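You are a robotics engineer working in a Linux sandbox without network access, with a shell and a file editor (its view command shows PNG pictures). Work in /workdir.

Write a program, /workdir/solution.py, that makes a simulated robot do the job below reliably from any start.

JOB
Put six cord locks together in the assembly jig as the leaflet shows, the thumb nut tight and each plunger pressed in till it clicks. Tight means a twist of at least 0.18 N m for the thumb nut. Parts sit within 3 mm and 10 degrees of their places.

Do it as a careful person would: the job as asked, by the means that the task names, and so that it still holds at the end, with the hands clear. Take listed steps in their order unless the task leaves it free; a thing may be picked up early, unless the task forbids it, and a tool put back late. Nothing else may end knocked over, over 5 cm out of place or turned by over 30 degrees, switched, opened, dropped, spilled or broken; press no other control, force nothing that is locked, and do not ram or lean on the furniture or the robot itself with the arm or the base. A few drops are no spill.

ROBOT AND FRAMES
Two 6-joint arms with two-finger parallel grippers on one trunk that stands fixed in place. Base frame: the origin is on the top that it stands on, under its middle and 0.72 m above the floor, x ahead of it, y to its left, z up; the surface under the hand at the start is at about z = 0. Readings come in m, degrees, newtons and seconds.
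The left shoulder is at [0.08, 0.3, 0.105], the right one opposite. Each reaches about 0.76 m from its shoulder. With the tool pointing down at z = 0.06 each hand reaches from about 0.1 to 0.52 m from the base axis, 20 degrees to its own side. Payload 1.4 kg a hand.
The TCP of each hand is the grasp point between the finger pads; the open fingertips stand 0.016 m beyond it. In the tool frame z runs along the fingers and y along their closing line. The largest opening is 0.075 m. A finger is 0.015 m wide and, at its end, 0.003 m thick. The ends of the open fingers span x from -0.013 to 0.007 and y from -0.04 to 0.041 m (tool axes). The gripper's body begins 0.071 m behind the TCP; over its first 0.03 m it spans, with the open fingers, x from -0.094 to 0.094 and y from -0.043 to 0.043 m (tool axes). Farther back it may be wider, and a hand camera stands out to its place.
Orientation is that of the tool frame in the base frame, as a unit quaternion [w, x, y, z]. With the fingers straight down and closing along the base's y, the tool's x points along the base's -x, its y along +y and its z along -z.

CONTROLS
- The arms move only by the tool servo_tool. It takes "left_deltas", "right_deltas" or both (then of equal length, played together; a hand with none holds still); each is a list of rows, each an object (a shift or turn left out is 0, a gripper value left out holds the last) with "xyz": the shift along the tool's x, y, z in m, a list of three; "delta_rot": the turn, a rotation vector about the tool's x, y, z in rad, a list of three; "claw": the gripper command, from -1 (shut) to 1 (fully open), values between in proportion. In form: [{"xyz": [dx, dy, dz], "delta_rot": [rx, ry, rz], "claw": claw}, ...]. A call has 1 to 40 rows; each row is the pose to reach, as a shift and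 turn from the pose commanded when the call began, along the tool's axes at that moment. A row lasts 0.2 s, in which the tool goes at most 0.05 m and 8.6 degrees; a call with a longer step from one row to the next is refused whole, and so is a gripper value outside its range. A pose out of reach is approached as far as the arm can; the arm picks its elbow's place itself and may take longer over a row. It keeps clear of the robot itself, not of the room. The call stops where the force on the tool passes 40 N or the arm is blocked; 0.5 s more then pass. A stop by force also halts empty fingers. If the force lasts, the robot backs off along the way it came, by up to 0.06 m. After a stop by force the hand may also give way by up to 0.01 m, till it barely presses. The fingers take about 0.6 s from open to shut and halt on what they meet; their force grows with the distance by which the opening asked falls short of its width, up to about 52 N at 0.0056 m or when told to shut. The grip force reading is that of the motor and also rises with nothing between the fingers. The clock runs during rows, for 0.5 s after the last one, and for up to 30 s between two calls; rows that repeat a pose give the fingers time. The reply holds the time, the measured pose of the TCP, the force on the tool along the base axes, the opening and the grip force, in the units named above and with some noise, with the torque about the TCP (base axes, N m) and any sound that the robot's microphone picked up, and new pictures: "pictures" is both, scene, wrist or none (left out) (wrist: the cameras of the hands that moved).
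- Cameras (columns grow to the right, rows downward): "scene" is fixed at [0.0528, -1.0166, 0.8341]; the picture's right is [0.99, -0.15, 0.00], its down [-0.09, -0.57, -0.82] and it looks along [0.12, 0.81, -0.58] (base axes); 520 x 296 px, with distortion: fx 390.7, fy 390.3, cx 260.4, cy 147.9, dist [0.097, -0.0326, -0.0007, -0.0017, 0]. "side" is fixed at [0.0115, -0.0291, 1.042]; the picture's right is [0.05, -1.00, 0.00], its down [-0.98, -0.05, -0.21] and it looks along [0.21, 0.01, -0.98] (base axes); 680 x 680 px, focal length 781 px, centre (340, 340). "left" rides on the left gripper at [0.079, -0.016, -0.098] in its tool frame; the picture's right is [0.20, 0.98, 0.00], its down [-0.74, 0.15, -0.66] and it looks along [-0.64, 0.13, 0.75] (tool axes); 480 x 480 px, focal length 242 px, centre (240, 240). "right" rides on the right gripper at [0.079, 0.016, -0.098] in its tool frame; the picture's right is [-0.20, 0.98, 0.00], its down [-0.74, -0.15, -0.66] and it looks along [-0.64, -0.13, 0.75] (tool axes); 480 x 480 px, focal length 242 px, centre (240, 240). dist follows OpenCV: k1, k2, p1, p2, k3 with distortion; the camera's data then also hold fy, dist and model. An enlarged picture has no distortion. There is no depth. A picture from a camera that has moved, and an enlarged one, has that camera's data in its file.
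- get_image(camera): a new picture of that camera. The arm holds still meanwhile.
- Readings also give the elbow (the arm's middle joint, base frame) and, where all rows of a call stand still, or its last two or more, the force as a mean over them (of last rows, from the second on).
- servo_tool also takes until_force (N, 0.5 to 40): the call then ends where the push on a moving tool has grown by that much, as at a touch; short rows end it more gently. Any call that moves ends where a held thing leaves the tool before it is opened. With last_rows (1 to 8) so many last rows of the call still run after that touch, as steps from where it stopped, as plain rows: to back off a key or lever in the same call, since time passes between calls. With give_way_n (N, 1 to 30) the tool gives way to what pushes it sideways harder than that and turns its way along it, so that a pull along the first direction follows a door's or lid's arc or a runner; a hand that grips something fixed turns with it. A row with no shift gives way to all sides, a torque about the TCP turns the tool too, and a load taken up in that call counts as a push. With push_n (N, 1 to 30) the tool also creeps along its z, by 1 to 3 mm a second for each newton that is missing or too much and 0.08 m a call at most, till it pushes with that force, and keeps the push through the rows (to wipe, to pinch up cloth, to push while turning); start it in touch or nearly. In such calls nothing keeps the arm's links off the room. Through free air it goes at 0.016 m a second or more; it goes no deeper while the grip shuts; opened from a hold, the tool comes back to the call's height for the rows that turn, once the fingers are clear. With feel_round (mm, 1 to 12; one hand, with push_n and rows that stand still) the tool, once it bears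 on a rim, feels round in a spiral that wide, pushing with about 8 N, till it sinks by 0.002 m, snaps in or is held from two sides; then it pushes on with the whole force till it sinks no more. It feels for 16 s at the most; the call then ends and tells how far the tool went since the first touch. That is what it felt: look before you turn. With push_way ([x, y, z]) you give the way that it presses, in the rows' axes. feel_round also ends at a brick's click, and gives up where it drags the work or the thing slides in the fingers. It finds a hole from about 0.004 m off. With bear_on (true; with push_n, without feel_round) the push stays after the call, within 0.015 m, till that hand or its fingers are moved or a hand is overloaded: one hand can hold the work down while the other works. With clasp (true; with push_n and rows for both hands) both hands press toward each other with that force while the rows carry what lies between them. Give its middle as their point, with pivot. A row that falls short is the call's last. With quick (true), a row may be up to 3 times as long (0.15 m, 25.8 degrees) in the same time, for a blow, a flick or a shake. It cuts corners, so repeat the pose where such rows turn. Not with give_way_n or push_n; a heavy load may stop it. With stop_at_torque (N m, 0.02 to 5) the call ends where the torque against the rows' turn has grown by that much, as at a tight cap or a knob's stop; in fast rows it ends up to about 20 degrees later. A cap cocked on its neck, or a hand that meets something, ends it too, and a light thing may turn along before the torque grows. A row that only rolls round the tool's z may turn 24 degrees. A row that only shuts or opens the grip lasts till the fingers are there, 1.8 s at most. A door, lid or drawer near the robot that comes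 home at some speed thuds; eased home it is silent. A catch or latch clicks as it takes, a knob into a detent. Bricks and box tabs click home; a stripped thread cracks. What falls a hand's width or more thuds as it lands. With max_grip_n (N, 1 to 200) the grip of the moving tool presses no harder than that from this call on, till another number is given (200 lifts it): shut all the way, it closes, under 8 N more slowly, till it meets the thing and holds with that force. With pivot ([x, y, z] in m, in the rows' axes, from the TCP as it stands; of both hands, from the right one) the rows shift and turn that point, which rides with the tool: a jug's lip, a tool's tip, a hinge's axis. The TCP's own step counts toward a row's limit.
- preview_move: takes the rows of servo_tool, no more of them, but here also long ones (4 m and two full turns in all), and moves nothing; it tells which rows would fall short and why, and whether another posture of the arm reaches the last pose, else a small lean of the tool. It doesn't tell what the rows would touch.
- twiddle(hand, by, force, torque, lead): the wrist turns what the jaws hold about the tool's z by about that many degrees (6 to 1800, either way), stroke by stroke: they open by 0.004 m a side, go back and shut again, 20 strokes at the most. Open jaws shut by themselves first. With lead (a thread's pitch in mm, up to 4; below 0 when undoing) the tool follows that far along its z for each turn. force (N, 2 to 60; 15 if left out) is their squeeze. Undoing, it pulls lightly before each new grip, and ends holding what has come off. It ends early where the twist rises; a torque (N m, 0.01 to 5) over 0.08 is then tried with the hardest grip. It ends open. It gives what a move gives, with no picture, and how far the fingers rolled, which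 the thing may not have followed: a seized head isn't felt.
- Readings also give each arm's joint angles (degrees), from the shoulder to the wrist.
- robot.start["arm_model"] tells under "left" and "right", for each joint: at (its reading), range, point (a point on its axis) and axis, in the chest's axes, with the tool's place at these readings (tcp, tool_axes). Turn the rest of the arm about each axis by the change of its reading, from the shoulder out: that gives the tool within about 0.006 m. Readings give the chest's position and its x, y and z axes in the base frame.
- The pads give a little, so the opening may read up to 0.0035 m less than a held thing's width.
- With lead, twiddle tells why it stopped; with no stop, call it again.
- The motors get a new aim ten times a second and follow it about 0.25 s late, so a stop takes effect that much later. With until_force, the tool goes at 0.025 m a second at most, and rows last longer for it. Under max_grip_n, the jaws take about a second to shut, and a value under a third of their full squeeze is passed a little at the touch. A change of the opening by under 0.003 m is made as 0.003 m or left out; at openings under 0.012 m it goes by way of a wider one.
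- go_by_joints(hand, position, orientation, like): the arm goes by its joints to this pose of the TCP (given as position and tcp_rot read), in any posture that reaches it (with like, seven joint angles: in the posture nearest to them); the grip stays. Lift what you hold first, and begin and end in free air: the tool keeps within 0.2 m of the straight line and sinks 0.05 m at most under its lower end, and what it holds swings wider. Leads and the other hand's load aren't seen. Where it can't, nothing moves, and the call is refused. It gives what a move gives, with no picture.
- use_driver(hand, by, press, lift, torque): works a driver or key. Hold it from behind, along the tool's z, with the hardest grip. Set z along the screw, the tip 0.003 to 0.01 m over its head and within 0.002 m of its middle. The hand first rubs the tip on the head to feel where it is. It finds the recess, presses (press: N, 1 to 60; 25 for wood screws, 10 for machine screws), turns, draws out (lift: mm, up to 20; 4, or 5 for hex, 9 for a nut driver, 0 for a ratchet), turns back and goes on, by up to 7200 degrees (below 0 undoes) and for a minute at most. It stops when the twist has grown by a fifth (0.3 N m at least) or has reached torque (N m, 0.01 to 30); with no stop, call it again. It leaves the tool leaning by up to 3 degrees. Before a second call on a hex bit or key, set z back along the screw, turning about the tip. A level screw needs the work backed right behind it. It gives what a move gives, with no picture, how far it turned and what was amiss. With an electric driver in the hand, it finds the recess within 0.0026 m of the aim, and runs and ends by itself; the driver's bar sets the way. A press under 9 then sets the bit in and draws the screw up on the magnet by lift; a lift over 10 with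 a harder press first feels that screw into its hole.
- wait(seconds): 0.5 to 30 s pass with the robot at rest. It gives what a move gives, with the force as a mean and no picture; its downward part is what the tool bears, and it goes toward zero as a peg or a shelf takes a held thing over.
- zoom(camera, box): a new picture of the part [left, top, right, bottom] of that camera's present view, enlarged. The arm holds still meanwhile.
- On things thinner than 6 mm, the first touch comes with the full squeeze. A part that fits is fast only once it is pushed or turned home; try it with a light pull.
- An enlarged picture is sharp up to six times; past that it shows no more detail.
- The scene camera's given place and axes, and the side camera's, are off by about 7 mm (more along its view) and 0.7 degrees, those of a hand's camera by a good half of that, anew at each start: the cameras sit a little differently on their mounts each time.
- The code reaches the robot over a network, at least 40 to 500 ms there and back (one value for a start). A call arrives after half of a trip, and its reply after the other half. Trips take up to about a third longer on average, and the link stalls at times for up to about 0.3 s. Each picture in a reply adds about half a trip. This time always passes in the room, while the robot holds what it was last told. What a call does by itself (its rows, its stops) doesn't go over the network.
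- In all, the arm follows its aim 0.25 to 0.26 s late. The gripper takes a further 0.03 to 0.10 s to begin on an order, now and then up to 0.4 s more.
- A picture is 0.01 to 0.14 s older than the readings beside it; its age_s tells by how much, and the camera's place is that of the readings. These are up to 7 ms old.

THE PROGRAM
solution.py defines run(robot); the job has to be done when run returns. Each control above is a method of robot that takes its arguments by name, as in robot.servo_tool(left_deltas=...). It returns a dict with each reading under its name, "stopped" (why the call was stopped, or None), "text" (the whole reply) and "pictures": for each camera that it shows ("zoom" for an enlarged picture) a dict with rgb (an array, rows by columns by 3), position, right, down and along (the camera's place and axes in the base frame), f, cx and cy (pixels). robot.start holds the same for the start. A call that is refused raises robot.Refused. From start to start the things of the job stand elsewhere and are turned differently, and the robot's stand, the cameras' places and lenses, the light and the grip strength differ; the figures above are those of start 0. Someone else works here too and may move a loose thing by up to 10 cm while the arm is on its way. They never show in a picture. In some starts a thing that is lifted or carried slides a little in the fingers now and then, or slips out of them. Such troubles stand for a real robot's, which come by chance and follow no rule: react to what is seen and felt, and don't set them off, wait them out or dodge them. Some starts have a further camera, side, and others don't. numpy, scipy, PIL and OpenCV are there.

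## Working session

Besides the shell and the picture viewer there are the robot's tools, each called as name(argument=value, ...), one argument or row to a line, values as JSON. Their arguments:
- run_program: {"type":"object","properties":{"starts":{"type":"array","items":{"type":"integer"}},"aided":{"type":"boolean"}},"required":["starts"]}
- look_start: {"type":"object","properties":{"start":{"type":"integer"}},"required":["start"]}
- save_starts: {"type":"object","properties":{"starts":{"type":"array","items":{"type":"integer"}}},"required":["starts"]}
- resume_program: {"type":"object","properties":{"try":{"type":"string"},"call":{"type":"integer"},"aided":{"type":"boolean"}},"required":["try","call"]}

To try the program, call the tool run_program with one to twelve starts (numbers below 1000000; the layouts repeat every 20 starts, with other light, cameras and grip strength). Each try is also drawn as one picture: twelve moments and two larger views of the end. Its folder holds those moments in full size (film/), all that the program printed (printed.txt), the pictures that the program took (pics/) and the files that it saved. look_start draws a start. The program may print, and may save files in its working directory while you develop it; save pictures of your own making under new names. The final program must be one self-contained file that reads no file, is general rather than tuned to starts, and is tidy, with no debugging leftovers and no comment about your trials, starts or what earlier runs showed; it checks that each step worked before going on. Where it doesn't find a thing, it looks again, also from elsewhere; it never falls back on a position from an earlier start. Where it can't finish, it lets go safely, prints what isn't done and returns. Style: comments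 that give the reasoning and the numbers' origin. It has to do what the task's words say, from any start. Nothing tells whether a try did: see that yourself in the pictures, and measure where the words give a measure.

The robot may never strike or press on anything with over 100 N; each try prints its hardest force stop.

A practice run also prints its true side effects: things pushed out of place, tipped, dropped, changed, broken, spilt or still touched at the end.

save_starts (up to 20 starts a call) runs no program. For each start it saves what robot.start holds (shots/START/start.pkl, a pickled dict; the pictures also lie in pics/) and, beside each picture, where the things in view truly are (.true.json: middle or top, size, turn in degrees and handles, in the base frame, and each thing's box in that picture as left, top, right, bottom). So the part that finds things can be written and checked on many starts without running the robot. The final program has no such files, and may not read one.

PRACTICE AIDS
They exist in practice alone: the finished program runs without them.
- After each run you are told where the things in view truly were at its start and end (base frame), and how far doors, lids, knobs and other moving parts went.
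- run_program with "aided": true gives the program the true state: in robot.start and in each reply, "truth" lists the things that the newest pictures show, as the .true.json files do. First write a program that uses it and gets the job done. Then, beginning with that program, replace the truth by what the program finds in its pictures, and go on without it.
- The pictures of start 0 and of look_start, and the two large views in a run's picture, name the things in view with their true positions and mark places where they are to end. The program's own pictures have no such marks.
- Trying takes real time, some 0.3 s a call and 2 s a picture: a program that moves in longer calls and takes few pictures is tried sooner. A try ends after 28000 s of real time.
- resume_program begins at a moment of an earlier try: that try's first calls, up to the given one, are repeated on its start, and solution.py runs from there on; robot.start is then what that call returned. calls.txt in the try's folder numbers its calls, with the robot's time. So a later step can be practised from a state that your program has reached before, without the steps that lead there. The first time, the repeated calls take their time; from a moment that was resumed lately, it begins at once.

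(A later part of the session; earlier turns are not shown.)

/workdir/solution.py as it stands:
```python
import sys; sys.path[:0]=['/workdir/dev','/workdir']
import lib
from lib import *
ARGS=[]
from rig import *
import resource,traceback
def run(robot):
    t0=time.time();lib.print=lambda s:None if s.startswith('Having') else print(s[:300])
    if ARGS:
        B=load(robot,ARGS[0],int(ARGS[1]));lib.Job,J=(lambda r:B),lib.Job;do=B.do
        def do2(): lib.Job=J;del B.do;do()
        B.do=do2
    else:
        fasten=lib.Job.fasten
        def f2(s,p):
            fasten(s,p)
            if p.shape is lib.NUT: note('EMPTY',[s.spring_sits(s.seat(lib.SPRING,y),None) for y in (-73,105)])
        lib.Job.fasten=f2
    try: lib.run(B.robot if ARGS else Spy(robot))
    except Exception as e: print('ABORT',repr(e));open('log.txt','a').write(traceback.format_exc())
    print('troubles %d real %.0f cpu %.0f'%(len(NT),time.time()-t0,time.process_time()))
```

View /workdir/v/a.png

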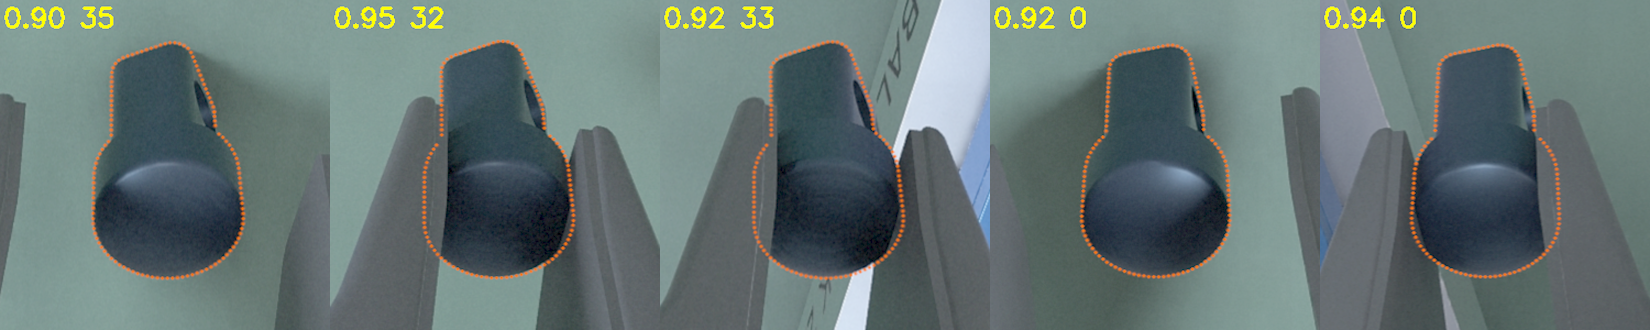

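```bash
cd /workdir && ls && wc -l src/* && cat exp/full.py && cat build.py && cat dev/rig.py
```

```text
build.py
dev
exp
lg
mont.py
pics
runs
shots
solution.py
src
src_bak_032
start0
v
    19 src/a_head.py
   125 src/b_geometry.py
    55 src/c_body.py
   195 src/d_arm.py
   103 src/e_view.py
   237 src/f_calib.py
   116 src/g_shapes.py
   246 src/h_parts.py
   218 src/i_scene.py
   262 src/j_plan.py
   181 src/k_bench.py
   208 src/l_hands.py
   315 src/m_job.py
  2280 total
from rig import *
import resource,traceback
def run(robot):
    t0=time.time();lib.print=lambda s:None if s.startswith('Having') else print(s[:300])
    if ARGS:
        B=load(robot,ARGS[0],int(ARGS[1]));lib.Job,J=(lambda r:B),lib.Job;do=B.do
        def do2(): lib.Job=J;del B.do;do()
        B.do=do2
    else:
        fasten=lib.Job.fasten
        def f2(s,p):
            fasten(s,p)
            if p.shape is lib.NUT: note('EMPTY',[s.spring_sits(s.seat(lib.SPRING,y),None) for y in (-73,105)])
        lib.Job.fasten=f2
    try: lib.run(B.robot if ARGS else Spy(robot))
    except Exception as e: print('ABORT',repr(e));open('log.txt','a').write(traceback.format_exc())
    print('troubles %d real %.0f cpu %.0f'%(len(NT),time.time()-t0,time.process_time()))
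"""build.py [experiment.py]: src/*.py -> dev/lib.py and solution.py; '-' builds the lib only. note(...) lines are dev only."""
import glob,sys,re
text='\n\n'.join(open(f).read().rstrip('\n')+'\n' for f in sorted(glob.glob('/workdir/src/*.py')))
open('/workdir/dev/lib.py','w').write(text+'\nfrom rig import note\n')
if sys.argv[1:]==[]: open('/workdir/solution.py','w').write(re.sub(r'(?m)^ *note\(.*\n','',text))
elif sys.argv[1]!='-':
    open('/workdir/solution.py','w').write("import sys; sys.path[:0]=['/workdir/dev','/workdir']\nimport lib\nfrom lib import *\nARGS=%r\n"%sys.argv[2:]+open(sys.argv[1]).read())
"""dev harness: counts calls, keeps truth, checkpoints."""
import pickle,os,time,numpy as np
np.set_printoptions(precision=2,suppress=True,linewidth=190)
T0=time.time();CAP=[4000]
class Spy:
    def __init__(s,robot,n=0): s.r=robot;s.n=n;s.truth={};s.start=robot.start;s.Refused=robot.Refused;s.last=[];SPY[0]=s
    def __reduce__(s): return (str,('',))
    def __getattr__(s,k):
        def f(**kw):
            if time.time()-T0>CAP[0]: raise SystemError('time cap')
            s.n+=1;r=getattr(s.r,k)(**kw)
            open('replies.txt','a').write('%d %s %s || %s\n'%(s.n,k,{a:(len(b),b[-1]) if 'deltas' in a else b for a,b in kw.items()},r.get('text','').replace('\n',' | ')))
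            if r.get('truth'): s.last=r['truth']
            return r
        return f
    def near(s,name,p):
        c=[t for t in s.last if name in t['name']]
        if not c: return None
        t=min(c,key=lambda t:np.linalg.norm(np.array(t['centre'])*1000-p));return (np.array(t['centre'])*1000).round(1),t.get('yaw'),t.get('tilt')
def save(B):
    os.makedirs('ck',exist_ok=True);V=B.calibration.views;B.calibration.views=[];R=[a.reply for a in B.arms]
    for a in B.arms: a.reply=None
    pickle.dump(B,open('ck/%d.pkl'%B.robot.n,'wb'));B.calibration.views=V
    for a,r in zip(B.arms,R): a.reply=r
def load(robot,run,n):
    B=pickle.load(open(f'/workdir/runs/{run}/ck/{n}.pkl','rb'));B.robot=Spy(robot,n)
    for a in B.arms: a.robot=B.robot;a.refused=getattr(a,'refused',[])
    r=robot.start if 'left_position' in robot.start else B.robot.wait(seconds=.5)
    for a in B.arms:
        old=a.read;a.note(r)
        if abs(old-a.read).max()>1: print('DIVERGED',a.hand,(old-a.read)[:3,3]);a.aim=a.read
    import lib
    for p in B.scene.parts:
        p.shape={s.name:s for s in lib.GRIPS}[p.shape.name]
        if 'place' in p.__dict__: p.place=p.__dict__.pop('place')
    return B
SPY=[None];NT=[];NI=[0]
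def note(*a,view=None,views=None):
    import cv2,lib
    n=SPY[0].n if SPY[0] else 0
    if a[0]=='TROUBLE':
        NT.append(1)
        if len(NT)>9: CAP[0]=0
    if a[0]=='inspect':
        NI[0]=0 if a[-1] else NI[0]+1
        if NI[0]>90: CAP[0]=0
    if a[0]=='SURVEY':
        R=[x.reply for x in a[1].arms]
        for x in a[1].arms: x.reply=None
        pickle.dump(a[1:],open('s.pkl','wb'))
        for x,r in zip(a[1].arms,R): x.reply=r
        return
    if a[0]=='CHECKPOINT': save(a[1]);a=('ck','%.0f'%time.process_time())
    s=' '.join('%.2f'%x if isinstance(x,(float,np.floating)) else str(x) for x in a)
    open('log.txt','a').write(f'{n} {s}\n')
    for k,(v,S,T) in enumerate([view] if view else [(v,*views[1:]) for v in views[0]] if views else []):
        a=(a[0].rstrip('01234')+str(k),) if views else a
        os.makedirs('v',exist_ok=True);im=v.rgb.copy()
        if S is not None:
            for p in v.pixels(lib.carry(T,S.edges(v,T)[0])): cv2.circle(im,tuple((np.clip(p,-99,999)*16).astype(int)),12,(255,60,0),-1,16,4)
        cv2.putText(im,f'{n} {s[:24]}',(3,24),0,.8,(255,255,0),2);cv2.imwrite('v/%04d_%s.jpg'%(n,a[0]),im[...,::-1])
        arm,v.arm=v.arm,None;pickle.dump((v,S and S.name,T),open('v/%04d_%s.pkl'%(n,a[0]),'wb'));v.arm=arm
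```

```bash
cd /workdir && cat src/m_*.py
```

```text
# ---------------------------------------------------------------------------------------------
# The job
# ---------------------------------------------------------------------------------------------

MOUTH = SEAT + COLLAR       # the height of a seated ball's socket
KNURL = 38                  # fingertips at this height hold the nut all its way down the stud
# Where each kind of part is let go over its place: the yaws that fit, and heights with their costs.
RELEASES = {BALL: ((90, 270), ((SEAT + .5, 0), (SEAT + 3, 2))),
            BAR: ((0, 180), ((BAR_TOP, 0),)),
            NUT: (range(0, 360, 15), ((STUD_TIP - 7, 0),)),
            SPRING: (range(90, 450, 15), ((MOUTH + .5, 0), (MOUTH + 2.5, 2))),
            PLUNGER: ((90, 270), ((MOUTH - 6, 0),))}
RESTS = {BALL: SEAT, BAR: BAR_TOP, NUT: STUD_TIP - 7, SPRING: SEAT - 3, PLUNGER: MOUTH - 6}
PATIENCE = 16       # so many things may go wrong before the next part is done


class Job(Bench):
    def __init__(self, robot):
        super().__init__(robot)
        self.luck = np.random.default_rng(0)
        self.checks = {BALL: self.ball_sits, BAR: self.bar_sits, NUT: self.nut_sits,
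                       SPRING: self.spring_sits, PLUNGER: self.plunger_sits}
        self.fasteners = {NUT: self.screw_down, PLUNGER: self.press_in}

    def do(self):
        patience, fewest = 3, np.inf
        while left := len(self.left_to_do()):
            if self.scene and left < fewest:
                patience, fewest = PATIENCE, left
            try:
                self.step()
                note('CHECKPOINT', self)
            except Trouble as trouble:
                note('TROUBLE', trouble)
                patience -= trouble.gravity
                if patience <= 0:
                    raise
                print(f'Having another go: {trouble}.')

    def step(self):
        """Works on the first thing in the leaflet that isn't done."""
        if not self.scene:
            self.get_bearings()
            return
        verb, shape, station = self.left_to_do()[0]
        if verb == 'fasten':
            self.fasten(self.fitted(shape)[station])
        elif shape is not BAR or all(map(self.still_sits, self.fitted(BALL).values())):
            self.bring(shape)

    # -- the books --

    def parts(self, shape):
        return [part for part in self.scene.parts if part.shape is shape] if self.scene else []

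    def loose(self, shape):
        return [part for part in self.parts(shape) if not part.fitted]

    def fitted(self, shape):
        return {part.station: part for part in self.parts(shape) if part.fitted}

    def vacant(self, shape):
        return [station for station in PLACES[shape] if station not in self.fitted(shape)]

    def left_to_do(self):
        return ([('fasten', shape, station) for shape in self.fasteners
                 for station, part in self.fitted(shape).items() if not part.fast]
                + [('fit', shape, station) for shape in PLACES for station in self.vacant(shape)])

    def seat(self, shape, station):
        return self.scene.jig @ flat(0, station, RELEASES[shape][0][0] * DEG, RESTS[shape])

    def has_arrived(self, part, station):
        """Whatever went before, only a look decides whether a part is in its place."""
        with suppress(Trouble):
            if self.checks[part.shape](self.seat(part.shape, station), part):
                part.place, part.station = self.seat(part.shape, station), station
                return True
        return False

    def still_sits(self, part):
        if self.has_arrived(part, part.station):
            return True
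        part.station = None
        self.find_again(part)
        raise Trouble(f'a {part.shape.name} has left its place')

    # -- getting parts to the jig --

    def next_part(self, shape):
        if not self.loose(shape):
            self.comb()
        if not self.loose(shape):
            raise Trouble(f'no {shape.name} is to be found', PATIENCE / 2)
        return min(self.loose(shape), key=lambda part: 1000 * (part.failures // 2)
                   + min(length(part.middle - origin(arm.tool)) for arm in self.arms))

    def plan(self, part):
        """The next move toward the nearest vacant place; after failures others count too."""
        jig, (yaws, heights) = self.scene.jig, RELEASES[part.shape]
        strays = [other.middle for other in self.scene.parts if not other.fitted and other is not part]
        places = sorted(self.vacant(part.shape), key=lambda y: length(carry(jig, y * Y)[0] - part.middle)
                        + 1000 * any(length((carry(jig, y * Y)[0] - stray)[:2]) < 18 for stray in strays))
        goals = [(jig @ flat(0, y, yaw * DEG, z), cost)
                 for y in places[:1 + int(part.failures)] for yaw in yaws for z, cost in heights]
        for _ in range(8):
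            move = Transfer(self.scene, self.arms, part, goals, self.luck).plan()
            note('move', part.shape.name, part.middle, move.cost, move.arm.hand, move.last, part.place[2, :3])
            self.make_way_for(move.arm)
            ends = move.arm.joints_for(np.array([part.place, move.release]) @ move.grip)
            if all(map(move.arm.allows_posture, ends)):
                return move
        raise Trouble(f"the robot's body is in the way of the {part.shape.name}")

    def bring(self, shape):
        """Makes one move with one part, and finds out where that has left it."""
        part, hand = self.next_part(shape), None
        try:
            hand = Carry(self, part, self.plan(part))
            hand.pick()
            if hand.move.last:
                hand.insert()
            else:
                hand.set_down()
        except Trouble:
            part.failures += 1
            if hand:
                with suppress(Trouble):
                    hand.give_up()
                self.account_for(hand)
            else:
                self.find_again(part)
            raise
        part.failures += 1 if hand.move.last else .25
        self.account_for(hand)
        if not part.fitted and (hand.move.last or part.failures > 4):
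            raise Trouble(f"the {shape.name} hasn't stayed as it was put")

    def account_for(self, hand):
        part = hand.part
        station = round((inverse(self.scene.jig) @ hand.move.release)[1, 3])
        if hand.move.last and hand.picked_at is not None and self.has_arrived(part, station):
            part.fast = part.shape is PLUNGER and hand.arm.heard_click
            return
        self.find_again(part)
        # A spring that slipped may have dropped into any socket.
        if part.shape is SPRING and SPRING in self.missing():
            if any(self.has_arrived(part, station) for station in self.vacant(SPRING)):
                self.scene.parts.append(part)

    # -- checking that a part sits in its place --

    def stand_over(self, point, part):
        """Brings a hand upright over a point of the jig, best with its camera looking along it.
        Returns the arm and the pose in which its fingertips would be at the point."""
        yaws, choices = np.arange(0, 360, 30) * DEG, []
        tools = flat(*point[:2], yaw_of(self.scene.jig) + yaws, point[2] + TIP) @ TOOL_DOWN
        for arm in self.arms:
            costs = (hand_cost(self.scene, self.scene.solids([part]), arm, tools, 0 * yaws)
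                     + 6 * abs(np.cos(yaws)) + abs(arm.joints_for(tools) - arm.joints).max(1))
            choices += [(cost, arm, tool) for cost, tool in zip(costs, tools) if np.isfinite(cost)]
        for _, arm, tool in sorted(choices, key=lambda choice: choice[0])[:4]:
            with suppress(Trouble):
                self.travel(arm, arm.joints_for(raised(tool, 14)), 36)
                return arm, tool
        raise Trouble(f'no hand gets over the {part.shape.name}')

    def jig_view(self, arm, point):
        """A close-up of a point on the jig, set right by the jig's rims."""
        correction = self.calibration.locate(arm.view())
        view = arm.close_up(point, 42)
        view.camera = correction @ view.camera
        return view

    def measure(self, arm, shape, place, reach):
        """How far a part in the jig is from a pose (a vector; infinite if it isn't seen), and how far
        turned. The jig holds it sideways, so what the picture leaves open is put down to its height."""
        view = self.jig_view(arm, carry(place, shape.middle)[0])
        found = match(view, shape, [place], reach, .3)[0][1]
        share, found = refine(view, shape, found, [10, 10, 20] if shape is BALL else [.01] * 3, .3)
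        note('measure', share, origin(found) - origin(place), rotation_vector(found @ inverse(place)) / DEG, view=(view, shape, found))
        return (np.where(share > .4, origin(found) - origin(place), np.inf),
                length(rotation_vector(found @ inverse(place))))

    def ball_sits(self, seat, ball):
        def looks_right(arm):
            off, turned = self.measure(arm, BALL, seat, 5)
            return length(off) < 2.5 and turned < 8 * DEG

        return (looks_right(self.stand_over(origin(seat) + COLLAR * Z, ball)[0])
                or any(looks_right(self.face(origin(seat), unit(Z + way * seat[:3, 1]))) for way in (.6, -.6)))

    def bar_sits(self, seat, bar):
        view = self.stand_over(origin(seat) + 16 * Z, bar)[0].view()
        self.calibration.locate(view)
        share, found = refine(view, BAR, seat, [2, 2, 2], 1)
        note('bar', share, carry(found - seat, np.outer(PINS, Y)).ravel(), view=(view, BAR, found))
        return share > .4 and length(carry(found - seat, np.outer(PINS, Y))).max() < 3

    def nut_sits(self, seat, nut):
        """On the stud at any height, from just started to tight."""
        arm, _ = self.stand_over(origin(seat) + 16 * Z, nut)
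        off, _ = self.measure(arm, NUT, raised(seat, -3), 7)
        return length(off[:2]) < 2 and abs(off[2]) < 6

    def spring_sits(self, seat, _):
        for side in (Z, unit(Z + .2 * seat[:3, 0]), unit(Z - .2 * seat[:3, 0])):
            mouth = origin(at_height(seat, MOUTH))
            view = self.jig_view(self.face(mouth, side), mouth)
            note('socket', coil_contrast(view, at_height(seat, SEAT)), view=(view, BALL, at_height(seat, SEAT)))
            if coil_contrast(view, at_height(seat, SEAT)) > .15:
                return True
        return False

    def plunger_sits(self, seat, plunger):
        top = origin(seat) + PLUNGER_LENGTH * Z
        view = self.jig_view(self.stand_over(top, plunger)[0], top - 5 * Z)
        height, contrast = head_height(view, seat)
        note('head', height, contrast, view=(view, PLUNGER, at_height(seat, height)))
        return contrast > .45 and 19 < height < MOUTH - 2.5

    # -- fastening --

    def fasten(self, part):
        try:
            self.fasteners[part.shape](part)
        except Trouble:
            self.still_sits(part)
            raise
        part.fast = True

    def stroke(self, arm, nut):
        """Postures round the stud, clockwise from above, as far as the wrist and the room allow."""
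        joints = arm.joints_for(self.scene.jig @ flat(0, 0, np.arange(0, 360, 7.5) * DEG, KNURL + TIP) @ TOOL_DOWN)
        joints = joints[np.argsort(-joints[:, 5])]
        room = arm_room(self.scene, self.scene.solids([nut]), arm, joints, 36)
        blocked = (joint_room(joints) < 5 * DEG) | (room < 12)
        return max(np.split(joints, np.flatnonzero(blocked)), key=len)[1:]

    def screw_down(self, nut):
        """Runs the nut down with a light grip, which slips once it seats, and then tightens it."""
        arm = max(self.arms, key=lambda arm: len(self.stroke(arm, nut)) - length(origin(arm.tool) - nut.middle) / 50)
        stroke = self.stroke(arm, nut)

        def grip_anew(squeeze):
            arm.set_fingers(36)
            arm.follow(stroke[abs(stroke[:, 5] - arm.joints[5]).argmin()::-1])
            arm.settle(arm.tool_at(stroke[0]), .8)
            arm.set_fingers(0, squeeze)
            if not 22 < arm.gap < 28:
                raise Trouble("the thumb nut isn't on its stud")

        def runs_freely():
            grip_anew(14)
            for piece in np.array_split(stroke[1:], 2):
                arm.send(piece, stop_at_torque=.1)
                note('stroke', arm.twist, arm.gap, arm.stopped)
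                if arm.stopped or arm.twist > .16:
                    return False
            return True

        def tightens():
            """The reading holds up to 0.12 N m of the joint's friction, so 0.38 leaves a margin over 0.18."""
            grip_anew(45)
            twists = []
            for joints in np.linspace(stroke[0], stroke[8], 25)[1:]:
                arm.send(joints[None])
                twists.append(arm.twist)
                note('tight', arm.joints[5] / DEG, twists[-1])
                if sum(twists[-2:]) / 2 > .38:
                    return True
            return False

        self.travel(arm, arm.joints_for(raised(arm.tool_at(stroke[0]), HOVER)), 36, without=[nut])
        arm.reach(arm.tool_at(stroke[0]))
        try:
            if not any(not runs_freely() and tightens() for _ in range(16)):
                raise Trouble("the thumb nut doesn't get tight")
        finally:
            arm.set_fingers(36)
            arm.reach(raised(arm.tool, HOVER))
        nut.place = at_height(nut.place, BAR_TOP)
        if self.measure(arm, NUT, nut.place, 5)[0][2] > 3:
            raise Trouble("the thumb nut isn't down on the bar")

    def press_in(self, plunger):
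        """Presses on a plunger with the shut fingertips, a little harder each time, till it clicks."""
        arm, tool = self.stand_over(origin(plunger.place) + PLUNGER_LENGTH * Z, plunger)
        arm.set_fingers(0, 20)
        tool = inverse(self.calibration.locate(arm.view())) @ tool
        arm.settle(raised(tool, 4), 1)
        arm.heard_click = False
        for depth in range(3, 22, 2):
            # Under load the wrist gives way toward the camera, so the aim leans the other way.
            arm.send(arm.joints_for(tool @ shift([-.4 * depth, 0, depth]))[None])
            note('press', depth, (inverse(tool) @ arm.tool)[:3, 3], arm.reply[arm.hand + '_contact_force'], arm.heard_click)
            if arm.heard_click or arm.stopped:
                break
        arm.reach(raised(tool, 14))
        if not arm.heard_click:
            raise Trouble("the plunger hasn't clicked", 4)
        self.still_sits(plunger)


def run(robot):
    job = Job(robot)
    try:
        job.do()
        print('All six cord locks are put together.')
    except Trouble as trouble:
        left = [f'{verb} the {shape.name} {station} mm along the jig' for verb, shape, station in job.left_to_do()]
        print(f"Stopped: {trouble}. Still to do: {', '.join(left)}.")
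    for arm in job.arms:
        with suppress(Trouble):
            job.park(arm)
```

```bash
cd /workdir && cat src/l_*.py
```

```text
# ---------------------------------------------------------------------------------------------
# Picking up, carrying, lining up, letting go
# ---------------------------------------------------------------------------------------------

DOUBT = 3       # a hand knows its place to about 1.5 mm sideways and 0.5 mm in height
SQUEEZE = {BALL: 20, BAR: 30, NUT: 40, SPRING: 10, PLUNGER: 25}     # N
# How deep a part is in its place when it is let go, and how much too high it may be by then.
ENTRY = {BALL: (6, 5), BAR: (16, 3.5), NUT: (7, 3.5), SPRING: (4.5, 2), PLUNGER: (6, 2.5)}
STIFFNESS = 3       # N for each mm that a hand is pushed off its aim


def raised(poses, height):
    return shift(height * Z) @ poses


def at_height(place, height):
    return raised(place, height - place[2, 3])


def bounding_balls(shape):
    if shape is BAR:
        return np.vstack([beads([x, -133, -5.5], [x, 133, -5.5], 6.5) for x in (-12.5, 0, 12.5)])
    return np.r_[shape.middle, length(shape.points - shape.middle).max()][None]


class Carry:
    """One hand taking one part from where it lies to where a move lets it go."""

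    def __init__(self, bench, part, move):
        self.bench, self.part, self.move = bench, part, move
        self.scene, self.arm, self.shape = bench.scene, move.arm, part.shape
        self.held = None        # the part's pose in the tool's frame
        self.picked_at = None
        self.arm.heard_click = False
        self.offset = np.eye(4)     # what the jig's rims show the hand's reading to be off by

    def opening(self, tool):
        """A gap that shares the room fairly between the part and its neighbours."""
        solids = self.scene.solids([self.part])
        spares = np.arange(3, 13)
        rooms = [self.scene.room(moved(tool, fingers(self.move.width + s)), solids) for s in spares]
        return self.move.width + spares[np.argmax(np.minimum(rooms, spares / 2) + spares / 50)]

    def picture(self, place):
        if self.shape is BAR:
            return self.arm.view()
        return self.arm.close_up(carry(place, self.shape.middle)[0], 42)

    def track(self):
        """Finds the part again below the open hand."""
        view, place = self.picture(self.part.place), self.part.place
        score, place = (1, place) if self.shape is BAR else match(view, self.shape, [place], 7, DOUBT)[0]
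        share, place = settled(view, self.shape, place, DOUBT)
        note('track', score, share, origin(place) - origin(self.part.place), view=(view, self.shape, place))
        if score > .42 and share > .3:
            self.part.place = place
        elif self.scene.sight_room(self.part.middle, view.camera) > 2:     # else something hides it
            raise Trouble(f"the {self.shape.name} isn't where it was")

    def home_in(self, height, within):
        """Backlash swallows part of a small move, so the hand looks again after each."""
        for _ in range(4):
            self.track()
            tool = raised(self.part.place @ self.move.grip, height)
            if length((origin(tool) - origin(self.arm.tool))[:2]) < within:
                break
            self.arm.reach(tool)

    def pick(self):
        arm, part, grip = self.arm, self.part, self.move.grip
        self.bench.travel(arm, arm.joints_for(raised(part.place @ grip, HOVER)), self.opening(part.place @ grip))
        self.home_in(HOVER - 4, 1.2)
        arm.reach(raised(part.place @ grip, 2.5), step=8)
        arm.settle(part.place @ grip, .8)
        self.home_in(0, 1.2)
        note('down', origin(arm.tool) - origin(part.place @ grip))
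        held = inverse(arm.tool) @ part.place
        arm.set_fingers(0, SQUEEZE[self.shape])
        self.held = shift(Y * (inverse(grip) - held)[1, 3]) @ held      # the fingers centre it
        self.check_hold()
        self.picked_at = arm.tool
        arm.reach(raised(arm.tool, HOVER))
        self.check_hold()

    def check_hold(self):
        """For a move to a free spot any hold will do."""
        if self.arm.gap < 3 or self.move.last and not -4 < self.arm.gap - self.move.width < 2.5:
            raise Trouble(f"the fingers don't have the {self.shape.name}")

    def see_hold(self):
        """Measures how the part sits in the fingers."""
        self.check_hold()
        view = self.picture(self.arm.tool @ self.held)
        place = view.tool @ self.held
        if self.shape is SPRING:
            # A small lean hardly shows, so another one than before has to match clearly better.
            leans = turn(view.tool[:3, 1], np.array([0, -8, 8, -16, 16, -26, 26]) * DEG, origin(place))
            share, place = max(match(view, SPRING, leans @ place, 4, DOUBT),
                               key=lambda found: found[0] - .25 * tilt_of(inverse(place) @ found[1]))
        else:
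            if self.shape is not BAR:
                place = match(view, self.shape, [place], 4, DOUBT)[0][1]
            spread = [.05, .05, .01] if self.shape is NUT else [1.5, 4, 4]    # the nut's tilt hardly shows
            fit = refine_any_spin if self.move.last else refine
            share, place = fit(view, self.shape, place, spread, DOUBT, view.tool[:3, :3])
        note('hold', self.arm.gap, share, carry(inverse(view.tool) @ place - self.held, self.shape.middle)[0], rotation_vector(inverse(view.tool) @ place @ inverse(self.held)) / DEG, view=(view, self.shape, place))
        if share < .3:
            raise Trouble(f'the {self.shape.name} has slid in the fingers')
        self.held = inverse(view.tool) @ place

    def go_over(self, place):
        load = moved(self.held, bounding_balls(self.shape))
        self.bench.travel(self.arm, self.arm.joints_for(self.tool_for(place)), None, load, [self.part])
        self.check_hold()

    def approach(self, place):
        """Goes to a pose over the jig and measures the hold. A spring or a plunger is measured
        just beside the jig, where neither the bar nor a dark ball lies behind it in the picture."""
        if self.shape not in (SPRING, PLUNGER):
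            self.go_over(place)
            self.see_hold()
            return
        stops = shift(np.outer([-45, 45, 0], self.scene.jig[:3, 0])) @ place
        joints = self.arm.joints_for(stops @ inverse(self.held))
        room = arm_room(self.scene, self.scene.solids([self.part]), self.arm, joints, self.arm.gap)
        self.go_over(stops[np.argmax(room.round())])
        self.see_hold()
        self.go_over(place)

    @property
    def place(self):
        return self.offset @ self.arm.tool @ self.held

    def tool_for(self, place):
        """The hand rights a part that sits askew in the fingers, as far as its joints and the bench allow."""
        planned = pose(inverse(self.move.grip)[:3, :3], origin(self.held))
        holds = np.concatenate([[self.held], between(self.held, planned, 6)])
        tools = inverse(self.offset) @ place @ inverse(holds)
        room = np.minimum(joint_room(self.arm.joints_for(tools)) / DEG - 2.5, headroom(tools))
        return tools[np.minimum(room, 0).argmax()]

    def line_up(self, place):
        """Brings the held part to a pose over the jig, going by the jig's rims in the picture.
        A short last step leaves the joints as they will be on the way down."""
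        self.arm.reach(self.tool_for(raised(place, 2)))
        for attempt in range(7):
            self.arm.close_in(self.tool_for(place), max(attempt - 1, 0))
            self.offset = self.bench.calibration.locate(self.arm.view())
            off = origin(self.place) - origin(place)
            note('line', off, rotation_vector(self.place @ inverse(place)) / DEG)
            if length(off[:2]) < .6 and abs(off[2]) < 2:
                break
        self.check_hold()

    def is_at(self, place, slack, free_force):
        """A hand that presses has given way by more than its joints show, so the force counts too."""
        off = origin(self.place) - origin(place)
        note('at', off, self.arm.force - free_force)
        return length(off[:2]) < 2 and off[2] + (self.arm.force - free_force) / STIFFNESS < slack

    def insert(self):
        """Takes the part into its place in the jig and lets it go there."""
        arm, goal, (depth, slack) = self.arm, self.move.release, ENTRY[self.shape]
        for attempt in range(1 if self.shape is NUT else 4):    # a nut that jams tips in the fingers
            self.approach(raised(goal, max(HOVER, depth + 14)))
            self.line_up(raised(goal, depth + 3))
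            free_force = arm.force
            # Many small steps shake a part off a rim; the aim lies a little too low, to press.
            arm.send(arm.joints_for(between(arm.tool, raised(self.tool_for(goal), -1.5), 10)))
            if attempt > 1 and not self.is_at(goal, slack, free_force):
                arm.servo([{}] * 3, push_n=8, feel_round=2, push_way=(-arm.tool[2, :3]).tolist())
                arm.aim, free_force = arm.read, arm.force
                note('feel', arm.reply['text'].split('chest axes')[-1].replace('\n', '|'))
            if self.shape in (BALL, NUT):
                self.see_hold()
            if self.is_at(goal, slack, free_force):
                self.let_go()
                return
            arm.reach(raised(arm.tool, HOVER))
        raise Trouble(f"the {self.shape.name} doesn't go in")

    def let_go(self):
        self.part.place, self.held = self.place, None
        self.arm.set_fingers(max(self.opening(self.arm.tool), self.arm.gap + 4))
        self.arm.reach(raised(self.arm.tool, HOVER))

    def set_down(self):
        self.go_over(raised(self.move.release, HOVER))
        with suppress(Trouble):
            self.see_hold()
        tool = self.tool_for(self.move.release)
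        lowest = carry(tool @ self.held, self.shape.points)[:, 2].min()
        tool = raised(tool, max(.2 - lowest, -headroom(tool[None])[0]))
        self.arm.reach(raised(tool, 3), step=8)
        self.arm.reach(tool, step=2)
        self.let_go()

    def give_up(self):
        """Frees the hand. What it has lifted and still holds goes back to where it came from."""
        if self.held is None:
            self.arm.reach(raised(self.arm.tool, HOVER))
            return
        if self.picked_at is not None and self.arm.gap > 3:
            with suppress(Trouble):
                self.arm.reach(raised(self.arm.tool, HOVER))
                self.go_over(raised(self.picked_at, HOVER) @ self.held)
                self.arm.reach(raised(self.picked_at, 2), step=4)
        self.let_go()
```

```bash
cd /workdir && cat src/a_*.py src/d_*.py src/k_*.py
```

```text
"""Puts six ball cord locks together in the assembly jig, in the order of the leaflet:
balls, keeper bar, thumb nut, springs, plungers.

Lengths are in mm and angles in rad; metres appear only in calls to the robot. A pose is a
4 x 4 matrix, and most functions take whole stacks of them. The bench top is z = 0.
"""
import itertools
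import re
from collections import namedtuple
from contextlib import suppress
from functools import cache

import cv2
import numpy as np
from scipy.ndimage import gaussian_filter1d
from scipy.spatial.transform import Rotation

DEG = np.pi / 180
X, Y, Z = np.eye(3)
# ---------------------------------------------------------------------------------------------
# One arm: where it truly is, how it moves, what its camera sees
# ---------------------------------------------------------------------------------------------

class Trouble(Exception):
    """A step did not work; the caller looks again and has another go."""

    def __init__(self, what, gravity=1):
        super().__init__(what)
        self.gravity = gravity      # how much patience it uses up


# What separates the true arm from its readings, as expected values and spreads. In order: the
# foot's tilt and shift, the joints' zeros, their sag per N m of the arm's own weight, the fingers'
# shift from the wrist, and the camera's tilt and shift on its mount.
FOOT, ZEROS, SAG, HAND, MOUNT = slice(0, 6), slice(6, 12), slice(12, 18), slice(18, 21), slice(21, 27)
USUAL_ERRORS = np.r_[np.zeros(12), np.array([0, .045, .04, .5, 1.2, 0]) * DEG, np.zeros(9)]
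ERROR_SPREAD = np.r_[[DEG] * 3, [3] * 3, np.array([.5, .6, .6, 2.5, 2.5, 2.5]) * DEG,
                     np.array([.01, .035, .06, .35, .7, .01]) * DEG, [1.5] * 3, [DEG] * 3, 4, 4, 8]
YAW_PLAY = .14 * DEG    # the first joint's backlash either way, which no reading shows
# Rough masses (kg) and their places for links 2 to 6; the sag figures take up their scale.
LINK_MASSES = [(1.47, [20, 0, 237]), (.98, [140, 0, 420]), (.47, [300, 0, 375]),
               (.4, [265, 0, 350]), (.6, [265, 0, 270])]
PARKED = np.array([8, -20, 15, -15, 0, 0]) * DEG
FOCAL, PICTURE = 242.1, 480
CAMERA_PLACES = {'left': [78.6, -16.6, -97.7], 'right': [78.45, 15.95, -99.3]}    # as the pictures give them


def weight_torques(joints):
    links = link_poses(joints)
    torques, load, moment = np.zeros_like(joints), 0, 0
    for k in range(5, 0, -1):
        mass, place = LINK_MASSES[k - 1]
        load, moment = load + mass, moment + mass * carry(links[k], place)[..., 0, :]
        lever = moment - load * carry(links[k], JOINT_POINTS[k])[..., 0, :]
        axis = links[k][..., :3, :3] @ JOINT_AXES[k]
        torques[..., k] = 9.81e-3 * (axis[..., 1] * lever[..., 0] - axis[..., 0] * lever[..., 1])
    return torques


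class Arm:
    def __init__(self, robot, hand):
        self.robot, self.hand, self.side = robot, hand, SIDE[hand]
        s = self.side
        self.mirror = np.array([s, 1, 1, 1, s, s])
        self.foot = shift([60, 300 * s, 0])
        axes = [[.2029 * s, -.7386, -.6429], [.9792, .153 * s, .1332 * s], [0, -.6566, .7543]]
        self.given_mount = pose(Rotation.from_matrix(axes).as_matrix(), CAMERA_PLACES[hand])
        self.errors = USUAL_ERRORS.copy()
        self.refused, self.bumps = [], []   # postures that the robot turned down, or was stopped in
        self.lag = np.zeros(3)              # what the short moves since the last long one fell short by
        self.heard_click = False
        self.note(robot.start)
        self.aim = self.read    # where the last command would bring a free hand, as read

    # -- true poses from readings, and back --

    def tool_at(self, joints, errors=None):
        errors = self.errors if errors is None else errors
        true = joints + errors[ZEROS] + errors[SAG] * weight_torques(joints)
        return self.foot @ nudge(errors[FOOT]) @ forward(true) @ shift(errors[HAND])

    def joints_for(self, tools):
        foot, hand = self.foot @ nudge(self.errors[FOOT]), shift(self.errors[HAND])
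        true = backward(inverse(foot) @ tools @ inverse(hand)) - self.errors[ZEROS]
        return true - self.errors[SAG] * weight_torques(true)

    def mount(self, errors=None):
        return self.given_mount @ nudge((self.errors if errors is None else errors)[MOUNT])

    @property
    def tool(self):
        return self.tool_at(self.joints)

    def note(self, reply):
        self.reply = reply
        w, x, y, z = reply[self.hand + '_tcp_rot']
        self.read = pose(Rotation.from_quat([x, y, z, w]).as_matrix(),
                         np.array(reply[self.hand + '_position']) * 1000)
        self.joints = backward(inverse(self.foot) @ self.read)
        self.gap = reply[self.hand + '_finger_gap'] * 1000
        self.force = reply[self.hand + '_contact_force'][2]     # upward, and about the upright
        self.twist = reply[self.hand + '_wrist_torque'][2]
        text = reply.get('text', '')
        self.stopped = reply.get('stopped') or 'out of reach' in text
        self.heard_click |= bool(re.search('heard:.*(snap|click)', text))

    # -- moving --

    def rows(self, path):
        steps = inverse(self.aim) @ self.foot @ forward(path)
        spins = rotation_vector(steps)
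        for before, spin in zip(spins, spins[1:]):
            if length(spin - before) > np.pi:       # past half a turn it goes on the same way round
                spin -= 2 * np.pi * unit(spin)
        return [{'xyz': (origin(step) / 1000).tolist(), 'delta_rot': spin.tolist()}
                for step, spin in zip(steps, spins)]

    def servo(self, rows, **options):
        try:
            self.note(self.robot.servo_tool(**{self.hand + '_deltas': rows}, **options))
        except self.robot.Refused as refusal:
            raise Trouble(f'a move was refused: {refusal}') from refusal

    def send(self, path, gap=None, **options):
        """Plays rows of joint angles. The aim follows the command, touching or not."""
        rows = self.rows(path)
        if gap is not None:
            rows[-1]['claw'] = 2 * gap / WIDEST - 1
        self.servo(rows, **options)
        self.aim = self.read if self.stopped else self.foot @ forward(path[-1])

    def allows(self, path):
        """Near its own body the robot has the last word; what it turns down is remembered."""
        if body_room(self, path).min() > SURELY_CLEAR:
            return True
        path = path[::-(len(path) // 40 + 1)][::-1]
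        answer = self.robot.preview_move(**{self.hand + '_deltas': self.rows(path)})['text']
        if short := re.search(r'fall short: row (\d+)', answer):
            self.refused.append(path[int(short[1]) - 1])
        return not short

    def allows_posture(self, joints):
        parked = PARKED * self.mirror
        way = np.vstack([np.linspace(self.joints, parked, 9)[1:], np.linspace(parked, joints, 25)[1:]])
        if body_room(self, joints[None])[0] > SURELY_CLEAR or self.allows(way):
            return True
        self.refused.append(joints)
        return False

    def follow(self, path, gap=None, **options):
        """Goes through free air. Calls are kept short, so that none turns by half a turn."""
        pieces = np.array_split(path, (len(path) + 19) // 20)
        self.lag = np.zeros(3)
        for piece in pieces:
            came = np.vstack([self.joints, piece])
            self.send(piece, **(dict(options, gap=gap) if piece is pieces[-1] else {}))
            if self.stopped or length(origin(self.aim) - origin(self.read)) > 12:
                self.bumps.append(self.joints)
                aimed = backward(inverse(self.foot) @ self.aim)
                self.send(came[abs(came - aimed).max(1).argmin()::-1])
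                raise Trouble(f'the {self.hand} arm was held up', 3)
            self.aim = self.read

    def reach(self, tool, gap=None, step=12):
        """A short straight move. It goes by the difference from the reading, so that it also takes
        out what the soft joints have left undone. If that adds up, the hand is pressing on something."""
        change = inverse(self.tool) @ tool
        count = 1 + int(max(length(origin(change)) / step, length(rotation_vector(change)) / (6 * DEG)))
        path = self.joints_for(between(self.tool, tool, count))
        if joint_room(path).min() < -DEG or not self.allows(path):
            raise Trouble(f"the {self.hand} arm can't get there")
        self.send(path, gap)
        self.lag += origin(self.aim) - origin(self.read)
        self.aim = self.read
        note('lag', self.lag)
        if self.stopped or length(self.lag) > 6:
            if not self.stopped:
                self.aim = shift(self.lag) @ self.read
            self.lag = np.zeros(3)
            raise Trouble(f'something is in the way of the {self.hand} hand')

    def close_in(self, tool, attempt):
        """Each new aim scatters the hand by half a millimetre, so later corrections go part way."""
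        self.reach(between(self.tool, tool, min(attempt + 1, 2))[0])

    def settle(self, tool, within):
        for attempt in range(5):
            if length(origin(self.tool) - origin(tool)) > within:
                self.close_in(tool, attempt)

    def set_fingers(self, gap, squeeze=200):
        self.servo([{'claw': 2 * gap / WIDEST - 1}], max_grip_n=squeeze)

    def view(self, box=None):
        """A new picture, or an enlarged part of one."""
        if box is None:
            return View(self, self.robot.get_image(camera=self.hand)['pictures'][self.hand])
        return View(self, self.robot.zoom(camera=self.hand, box=box)['pictures']['zoom'])

    def close_up(self, point, across=0):
        """An enlarged picture (six times at most) that shows so many mm around a point."""
        x, y, z = carry(inverse(self.tool @ self.mount()), point)[0]
        size = int(np.clip(across * FOCAL * length(np.array([x, y, z])) / z ** 2, PICTURE / 6, PICTURE))
        left, top = np.clip(FOCAL * np.array([x, y]) / z + (PICTURE - size) / 2, 0, PICTURE - size)
        return self.view(box=[int(left), int(top), int(left) + size, int(top) + size])


def joint_steps(first, last):
    """Rows from one posture to another, eased at both ends and within 50 mm and 8.6 degrees."""
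    tools = forward(np.linspace(first, last, 13))
    shifted = length(np.diff(origin(tools), axis=0)).max() / 45
    turned = length(rotation_vector(inverse(tools[:-1]) @ tools[1:])).max() / (7.8 * DEG)
    speeds = np.r_[.2, .5, np.ones(int(12 * max(shifted, turned))), .5, .2, .05]
    return first + np.cumsum(speeds)[:, None] / speeds.sum() * (last - first)
# ---------------------------------------------------------------------------------------------
# Looking round the bench
# ---------------------------------------------------------------------------------------------

# Postures of the left arm (the right one mirrors them) from which its half of the bench is seen
# from several sides. In them and between them it stays 95 mm above the bench and off the stands.
SURVEY = np.array([
    [8, -30, 38, -14, 20, -60], [-42, -10, 34, -6, 28, -74], [-4, -24, 36, -8, 26, -80],
    [-10, 22, 4, -24, 36, -90], [-42, 20, 0, -10, 42, -106], [-56, 40, -38, -6, 8, -52],
    [-74, -2, 24, -8, 10, -54], [-68, -27, 27, -14, 4, 100], [-18, -22, 38, -14, -20, 62],
    [4, -12, 40, -44, -42, 108], [-58, -4, 22, -26, -18, 94], [-34, 38, -38, -6, -8, 110],
    [2, 24, -6, -10, -40, 88], [12, 18, -2, -14, -14, 80]]) * DEG


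def find_bar(views):
    blue = top_view(views, map(blueness, views), map_points(2, BAR_HEIGHT))
    score, *place = best_rectangle(blue, 1 - blue, 2, *np.ptp(BAR.points, axis=0)[:2])
    if score < .2:
        raise Trouble("the keeper bar isn't to be seen")
    return flat(*place, BAR_HEIGHT)


class Bench:
    """The two arms and what they know of the bench. One arm works while the other is parked."""

    def __init__(self, robot):
        self.robot = robot
        self.arms = [Arm(robot, hand) for hand in SIDE]
        self.calibration = self.scene = None
        self.stains = np.zeros(MAP_SIZE[::-1], bool)    # patches that turned out to be no part

    def make_way_for(self, arm):
        for other in self.arms:
            if other is not arm:
                self.park(other)

    def travel(self, arm, joints, gap=None, load=NO_LOAD, without=()):
        self.make_way_for(arm)
        arm.follow(plan_way(self.scene, self.scene.solids(without), arm, joints, arm.gap, load), gap)

    def park(self, arm):
        parked = PARKED * arm.mirror
        if abs(arm.joints - parked).max() > 4 * DEG:
            arm.follow(plan_way(self.scene, self.scene.solids(), arm, parked, arm.gap)
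                       if self.scene else joint_steps(arm.joints, parked))

    def survey(self, fingertips=None):
        """Pictures of the whole bench. Close-ups of the fingertips go into a dict, if one is given."""
        views = []
        for arm in self.arms:
            self.make_way_for(None)
            for count, joints in enumerate(SURVEY * arm.mirror):
                arm.follow(joint_steps(arm.joints, joints), WIDEST, pictures='wrist')
                views.append(View(arm, arm.reply['pictures'][arm.hand]))
                if fingertips is not None and count % 2:
                    for side, mark in TIP_MARKS.items():
                        column, row = (views[-1].pixels(carry(views[-1].tool, mark))[0] - 40).round()
                        box = [int(edge) for edge in (column, row, column + 80, row + 80)]
                        fingertips.setdefault((arm, side), []).append(arm.view(box))
            arm.follow(joint_steps(arm.joints, PARKED * arm.mirror))
        return views

    def get_bearings(self):
        fingertips = {}
        views = self.survey(fingertips)
        note('SURVEY', self, views, fingertips)
        self.calibration = Calibration(self.arms, views, fingertips)
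        self.calibration.fit()
        scene = Scene(self.calibration.fixtures)
        scene.parts.append(Part(BAR, find_bar(views)))
        scene.map_tall_things(views)
        self.scene = scene
        self.search(views, origin(self.arms[1].tool))
        if self.missing():      # it may have been moved meanwhile
            self.search(self.survey(), origin(scene.jig))

    def face(self, point, side):
        """Turns a hand's camera on a point, as nearly as can be from that side. Returns the arm."""
        for arm in self.arms:
            camera = arm.tool @ arm.mount()
            x, y, z = carry(inverse(camera), point)[0]
            in_picture = abs(x) < .8 * z and -.8 * z < y < -.28 * z     # clear above the fingers
            if in_picture and sight_cost(self.scene, camera[None], point, side)[0] < 10:
                return arm
        arm, joints = plan_look(self.scene, self.arms, point, side)
        self.travel(arm, joints, WIDEST)
        return arm

    def look(self, point, side=None):
        return self.face(point, side).close_up(point, 46)

    def look_round(self, point):
        views = []
        for side in (None, *unit(np.array([[-1, 1, 1.2], [1, 1, 1.2], [1, -1, 1.2], [-1, -1, 1.2]]))):
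            with suppress(Trouble):
                views.append(self.look(point, side))
        return views

    def missing(self):
        return [shape for shape, places in PLACES.items()
                if sum(part.shape is shape for part in self.scene.parts) < len(places)]

    def inspect(self, point, reach=12):
        """Looks closely for a missing part near a point, notes it, and tells whether it was there."""
        scene, floor = self.scene, self.scene.floor(point)
        try:    # on the keeper bar, a dark part stands out from the holes only when seen aslant
            view = self.look(np.r_[point[:2], floor + 7], unit(Z + .6 * scene.jig[:3, 1]) if floor > POST_TOP else None)
        except Trouble:
            return False
        shape, place, share = recognise(view, point, floor, WAYS_TO_LIE, reach, scene.credible)
        if shape and scene.floor(Part(shape, place).middle) != floor:
            point = Part(shape, place).middle
            shape, place, share = recognise(view, point, scene.floor(point), [shape], reach, scene.credible)
        if shape is BALL and BALL in self.missing() and (share < .7 or tilt_of(place) > DEG):
            views = self.look_round(origin(place)) or [view]
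            place = rolled_ball(views, origin(place))
            note('rolled', origin(place), tilt_of(place) / DEG, self.robot.near('ball', origin(place)), views=(views, BALL, place))
        note('inspect', point, floor, shape and (shape.name, Part(shape, place).middle, tilt_of(place) // DEG, round(share, 2)), view=(view, shape, place))
        if shape in self.missing():
            part = Part(shape, scene.off_walls(shape, place))
            if all(length((part.middle - other.middle)[:2]) > 6
                   for other in scene.parts if other.shape is part.shape):
                scene.parts.append(part)
                return True
        return False

    def inspect_all(self, spots):
        for spot in spots:
            if self.missing():
                self.inspect(spot)

    def unexplained(self, marked):
        """Points in the marked patches (a 1 mm map) that no known thing accounts for."""
        points, left = map_points(1, 0)[marked], np.zeros(marked.shape, np.uint8)
        left[marked] = beside(self.scene.solids(), points).min(1) > 2.5
        depth = smooth(cv2.distanceTransform(left, cv2.DIST_L2, 5), 1)
        return map_points(1, 0)[(depth > 1.3) & (depth == cv2.dilate(depth, disc(9)))]

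    def inspect_patches(self, marked, at):
        """Goes from patch to patch, one arm's side first, as long as parts are missing."""
        marked = marked & ~self.stains
        while self.missing() and len(spots := self.unexplained(marked)):
            at = min(spots, key=lambda spot: length(spot - at) + 300 * (spot[1] * at[1] < 0))
            apart = length(map_points(1, 0) - at)
            marked &= apart > 8
            if not self.inspect(at, 10):
                self.stains |= apart < 10

    def search(self, views, near, everywhere=False):
        """Finds what is missing, the clearest patches first. Steel doesn't show from afar on pale
        things, so the tray's pockets and the jig's tabs are looked at from close by."""
        scene, points = self.scene, map_points(1, 4)
        unlike = least_unlike_mat(views, points) * (length(points) > 58) * (points[..., 0] > 10)
        scene.parts = [part for part in scene.parts if part.fitted or part.shape is BAR
                       or unlike[length(points - part.middle * [1, 1, 0]) < 6].max(initial=0) > .06]
        if BAR in self.missing():
            scene.parts.append(Part(BAR, find_bar(views)))
        unlike[unlike > .95] = 0
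        aside = scene.off_tall_things(points)
        x, y = points[..., 0], points[..., 1]
        likely = everywhere | (x < 540) & ((x > 118) | (abs(abs(y) - 300) > 125))   # off the arms' plates
        self.inspect_patches((unlike > .085) & (aside > 20) & likely, near)
        self.inspect_all(carry(scene.fixtures['ball tray'], np.outer(TRAY_POCKETS, Y)))
        self.inspect_all(carry(scene.jig, [[0, -150, 0], [0, 150, 0]]))
        self.inspect_patches((unlike > .07) & (aside > 3) & likely, near)

    def comb(self):
        """The last resort: a new search, then close-ups all over the jig, the trays and the bar."""
        self.stains[:] = False
        self.search(self.survey(), origin(self.scene.jig), everywhere=True)
        spots = map_points(20, 0).reshape(-1, 3)
        solids = self.scene.solids([part for part in self.scene.parts if part.shape is not BAR])
        self.inspect_all(spots[beside(solids, spots).min(1) < 12])

    def find_again(self, part):
        """Looks for a part that was set down or lost: where it should be, then everywhere."""
        self.scene.parts.remove(part)
        if part.shape is BAR or not self.inspect(part.middle, 14):
            self.search(self.survey(), part.middle)
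        if part.shape not in self.missing():
            self.scene.parts[-1].failures = part.failures
```

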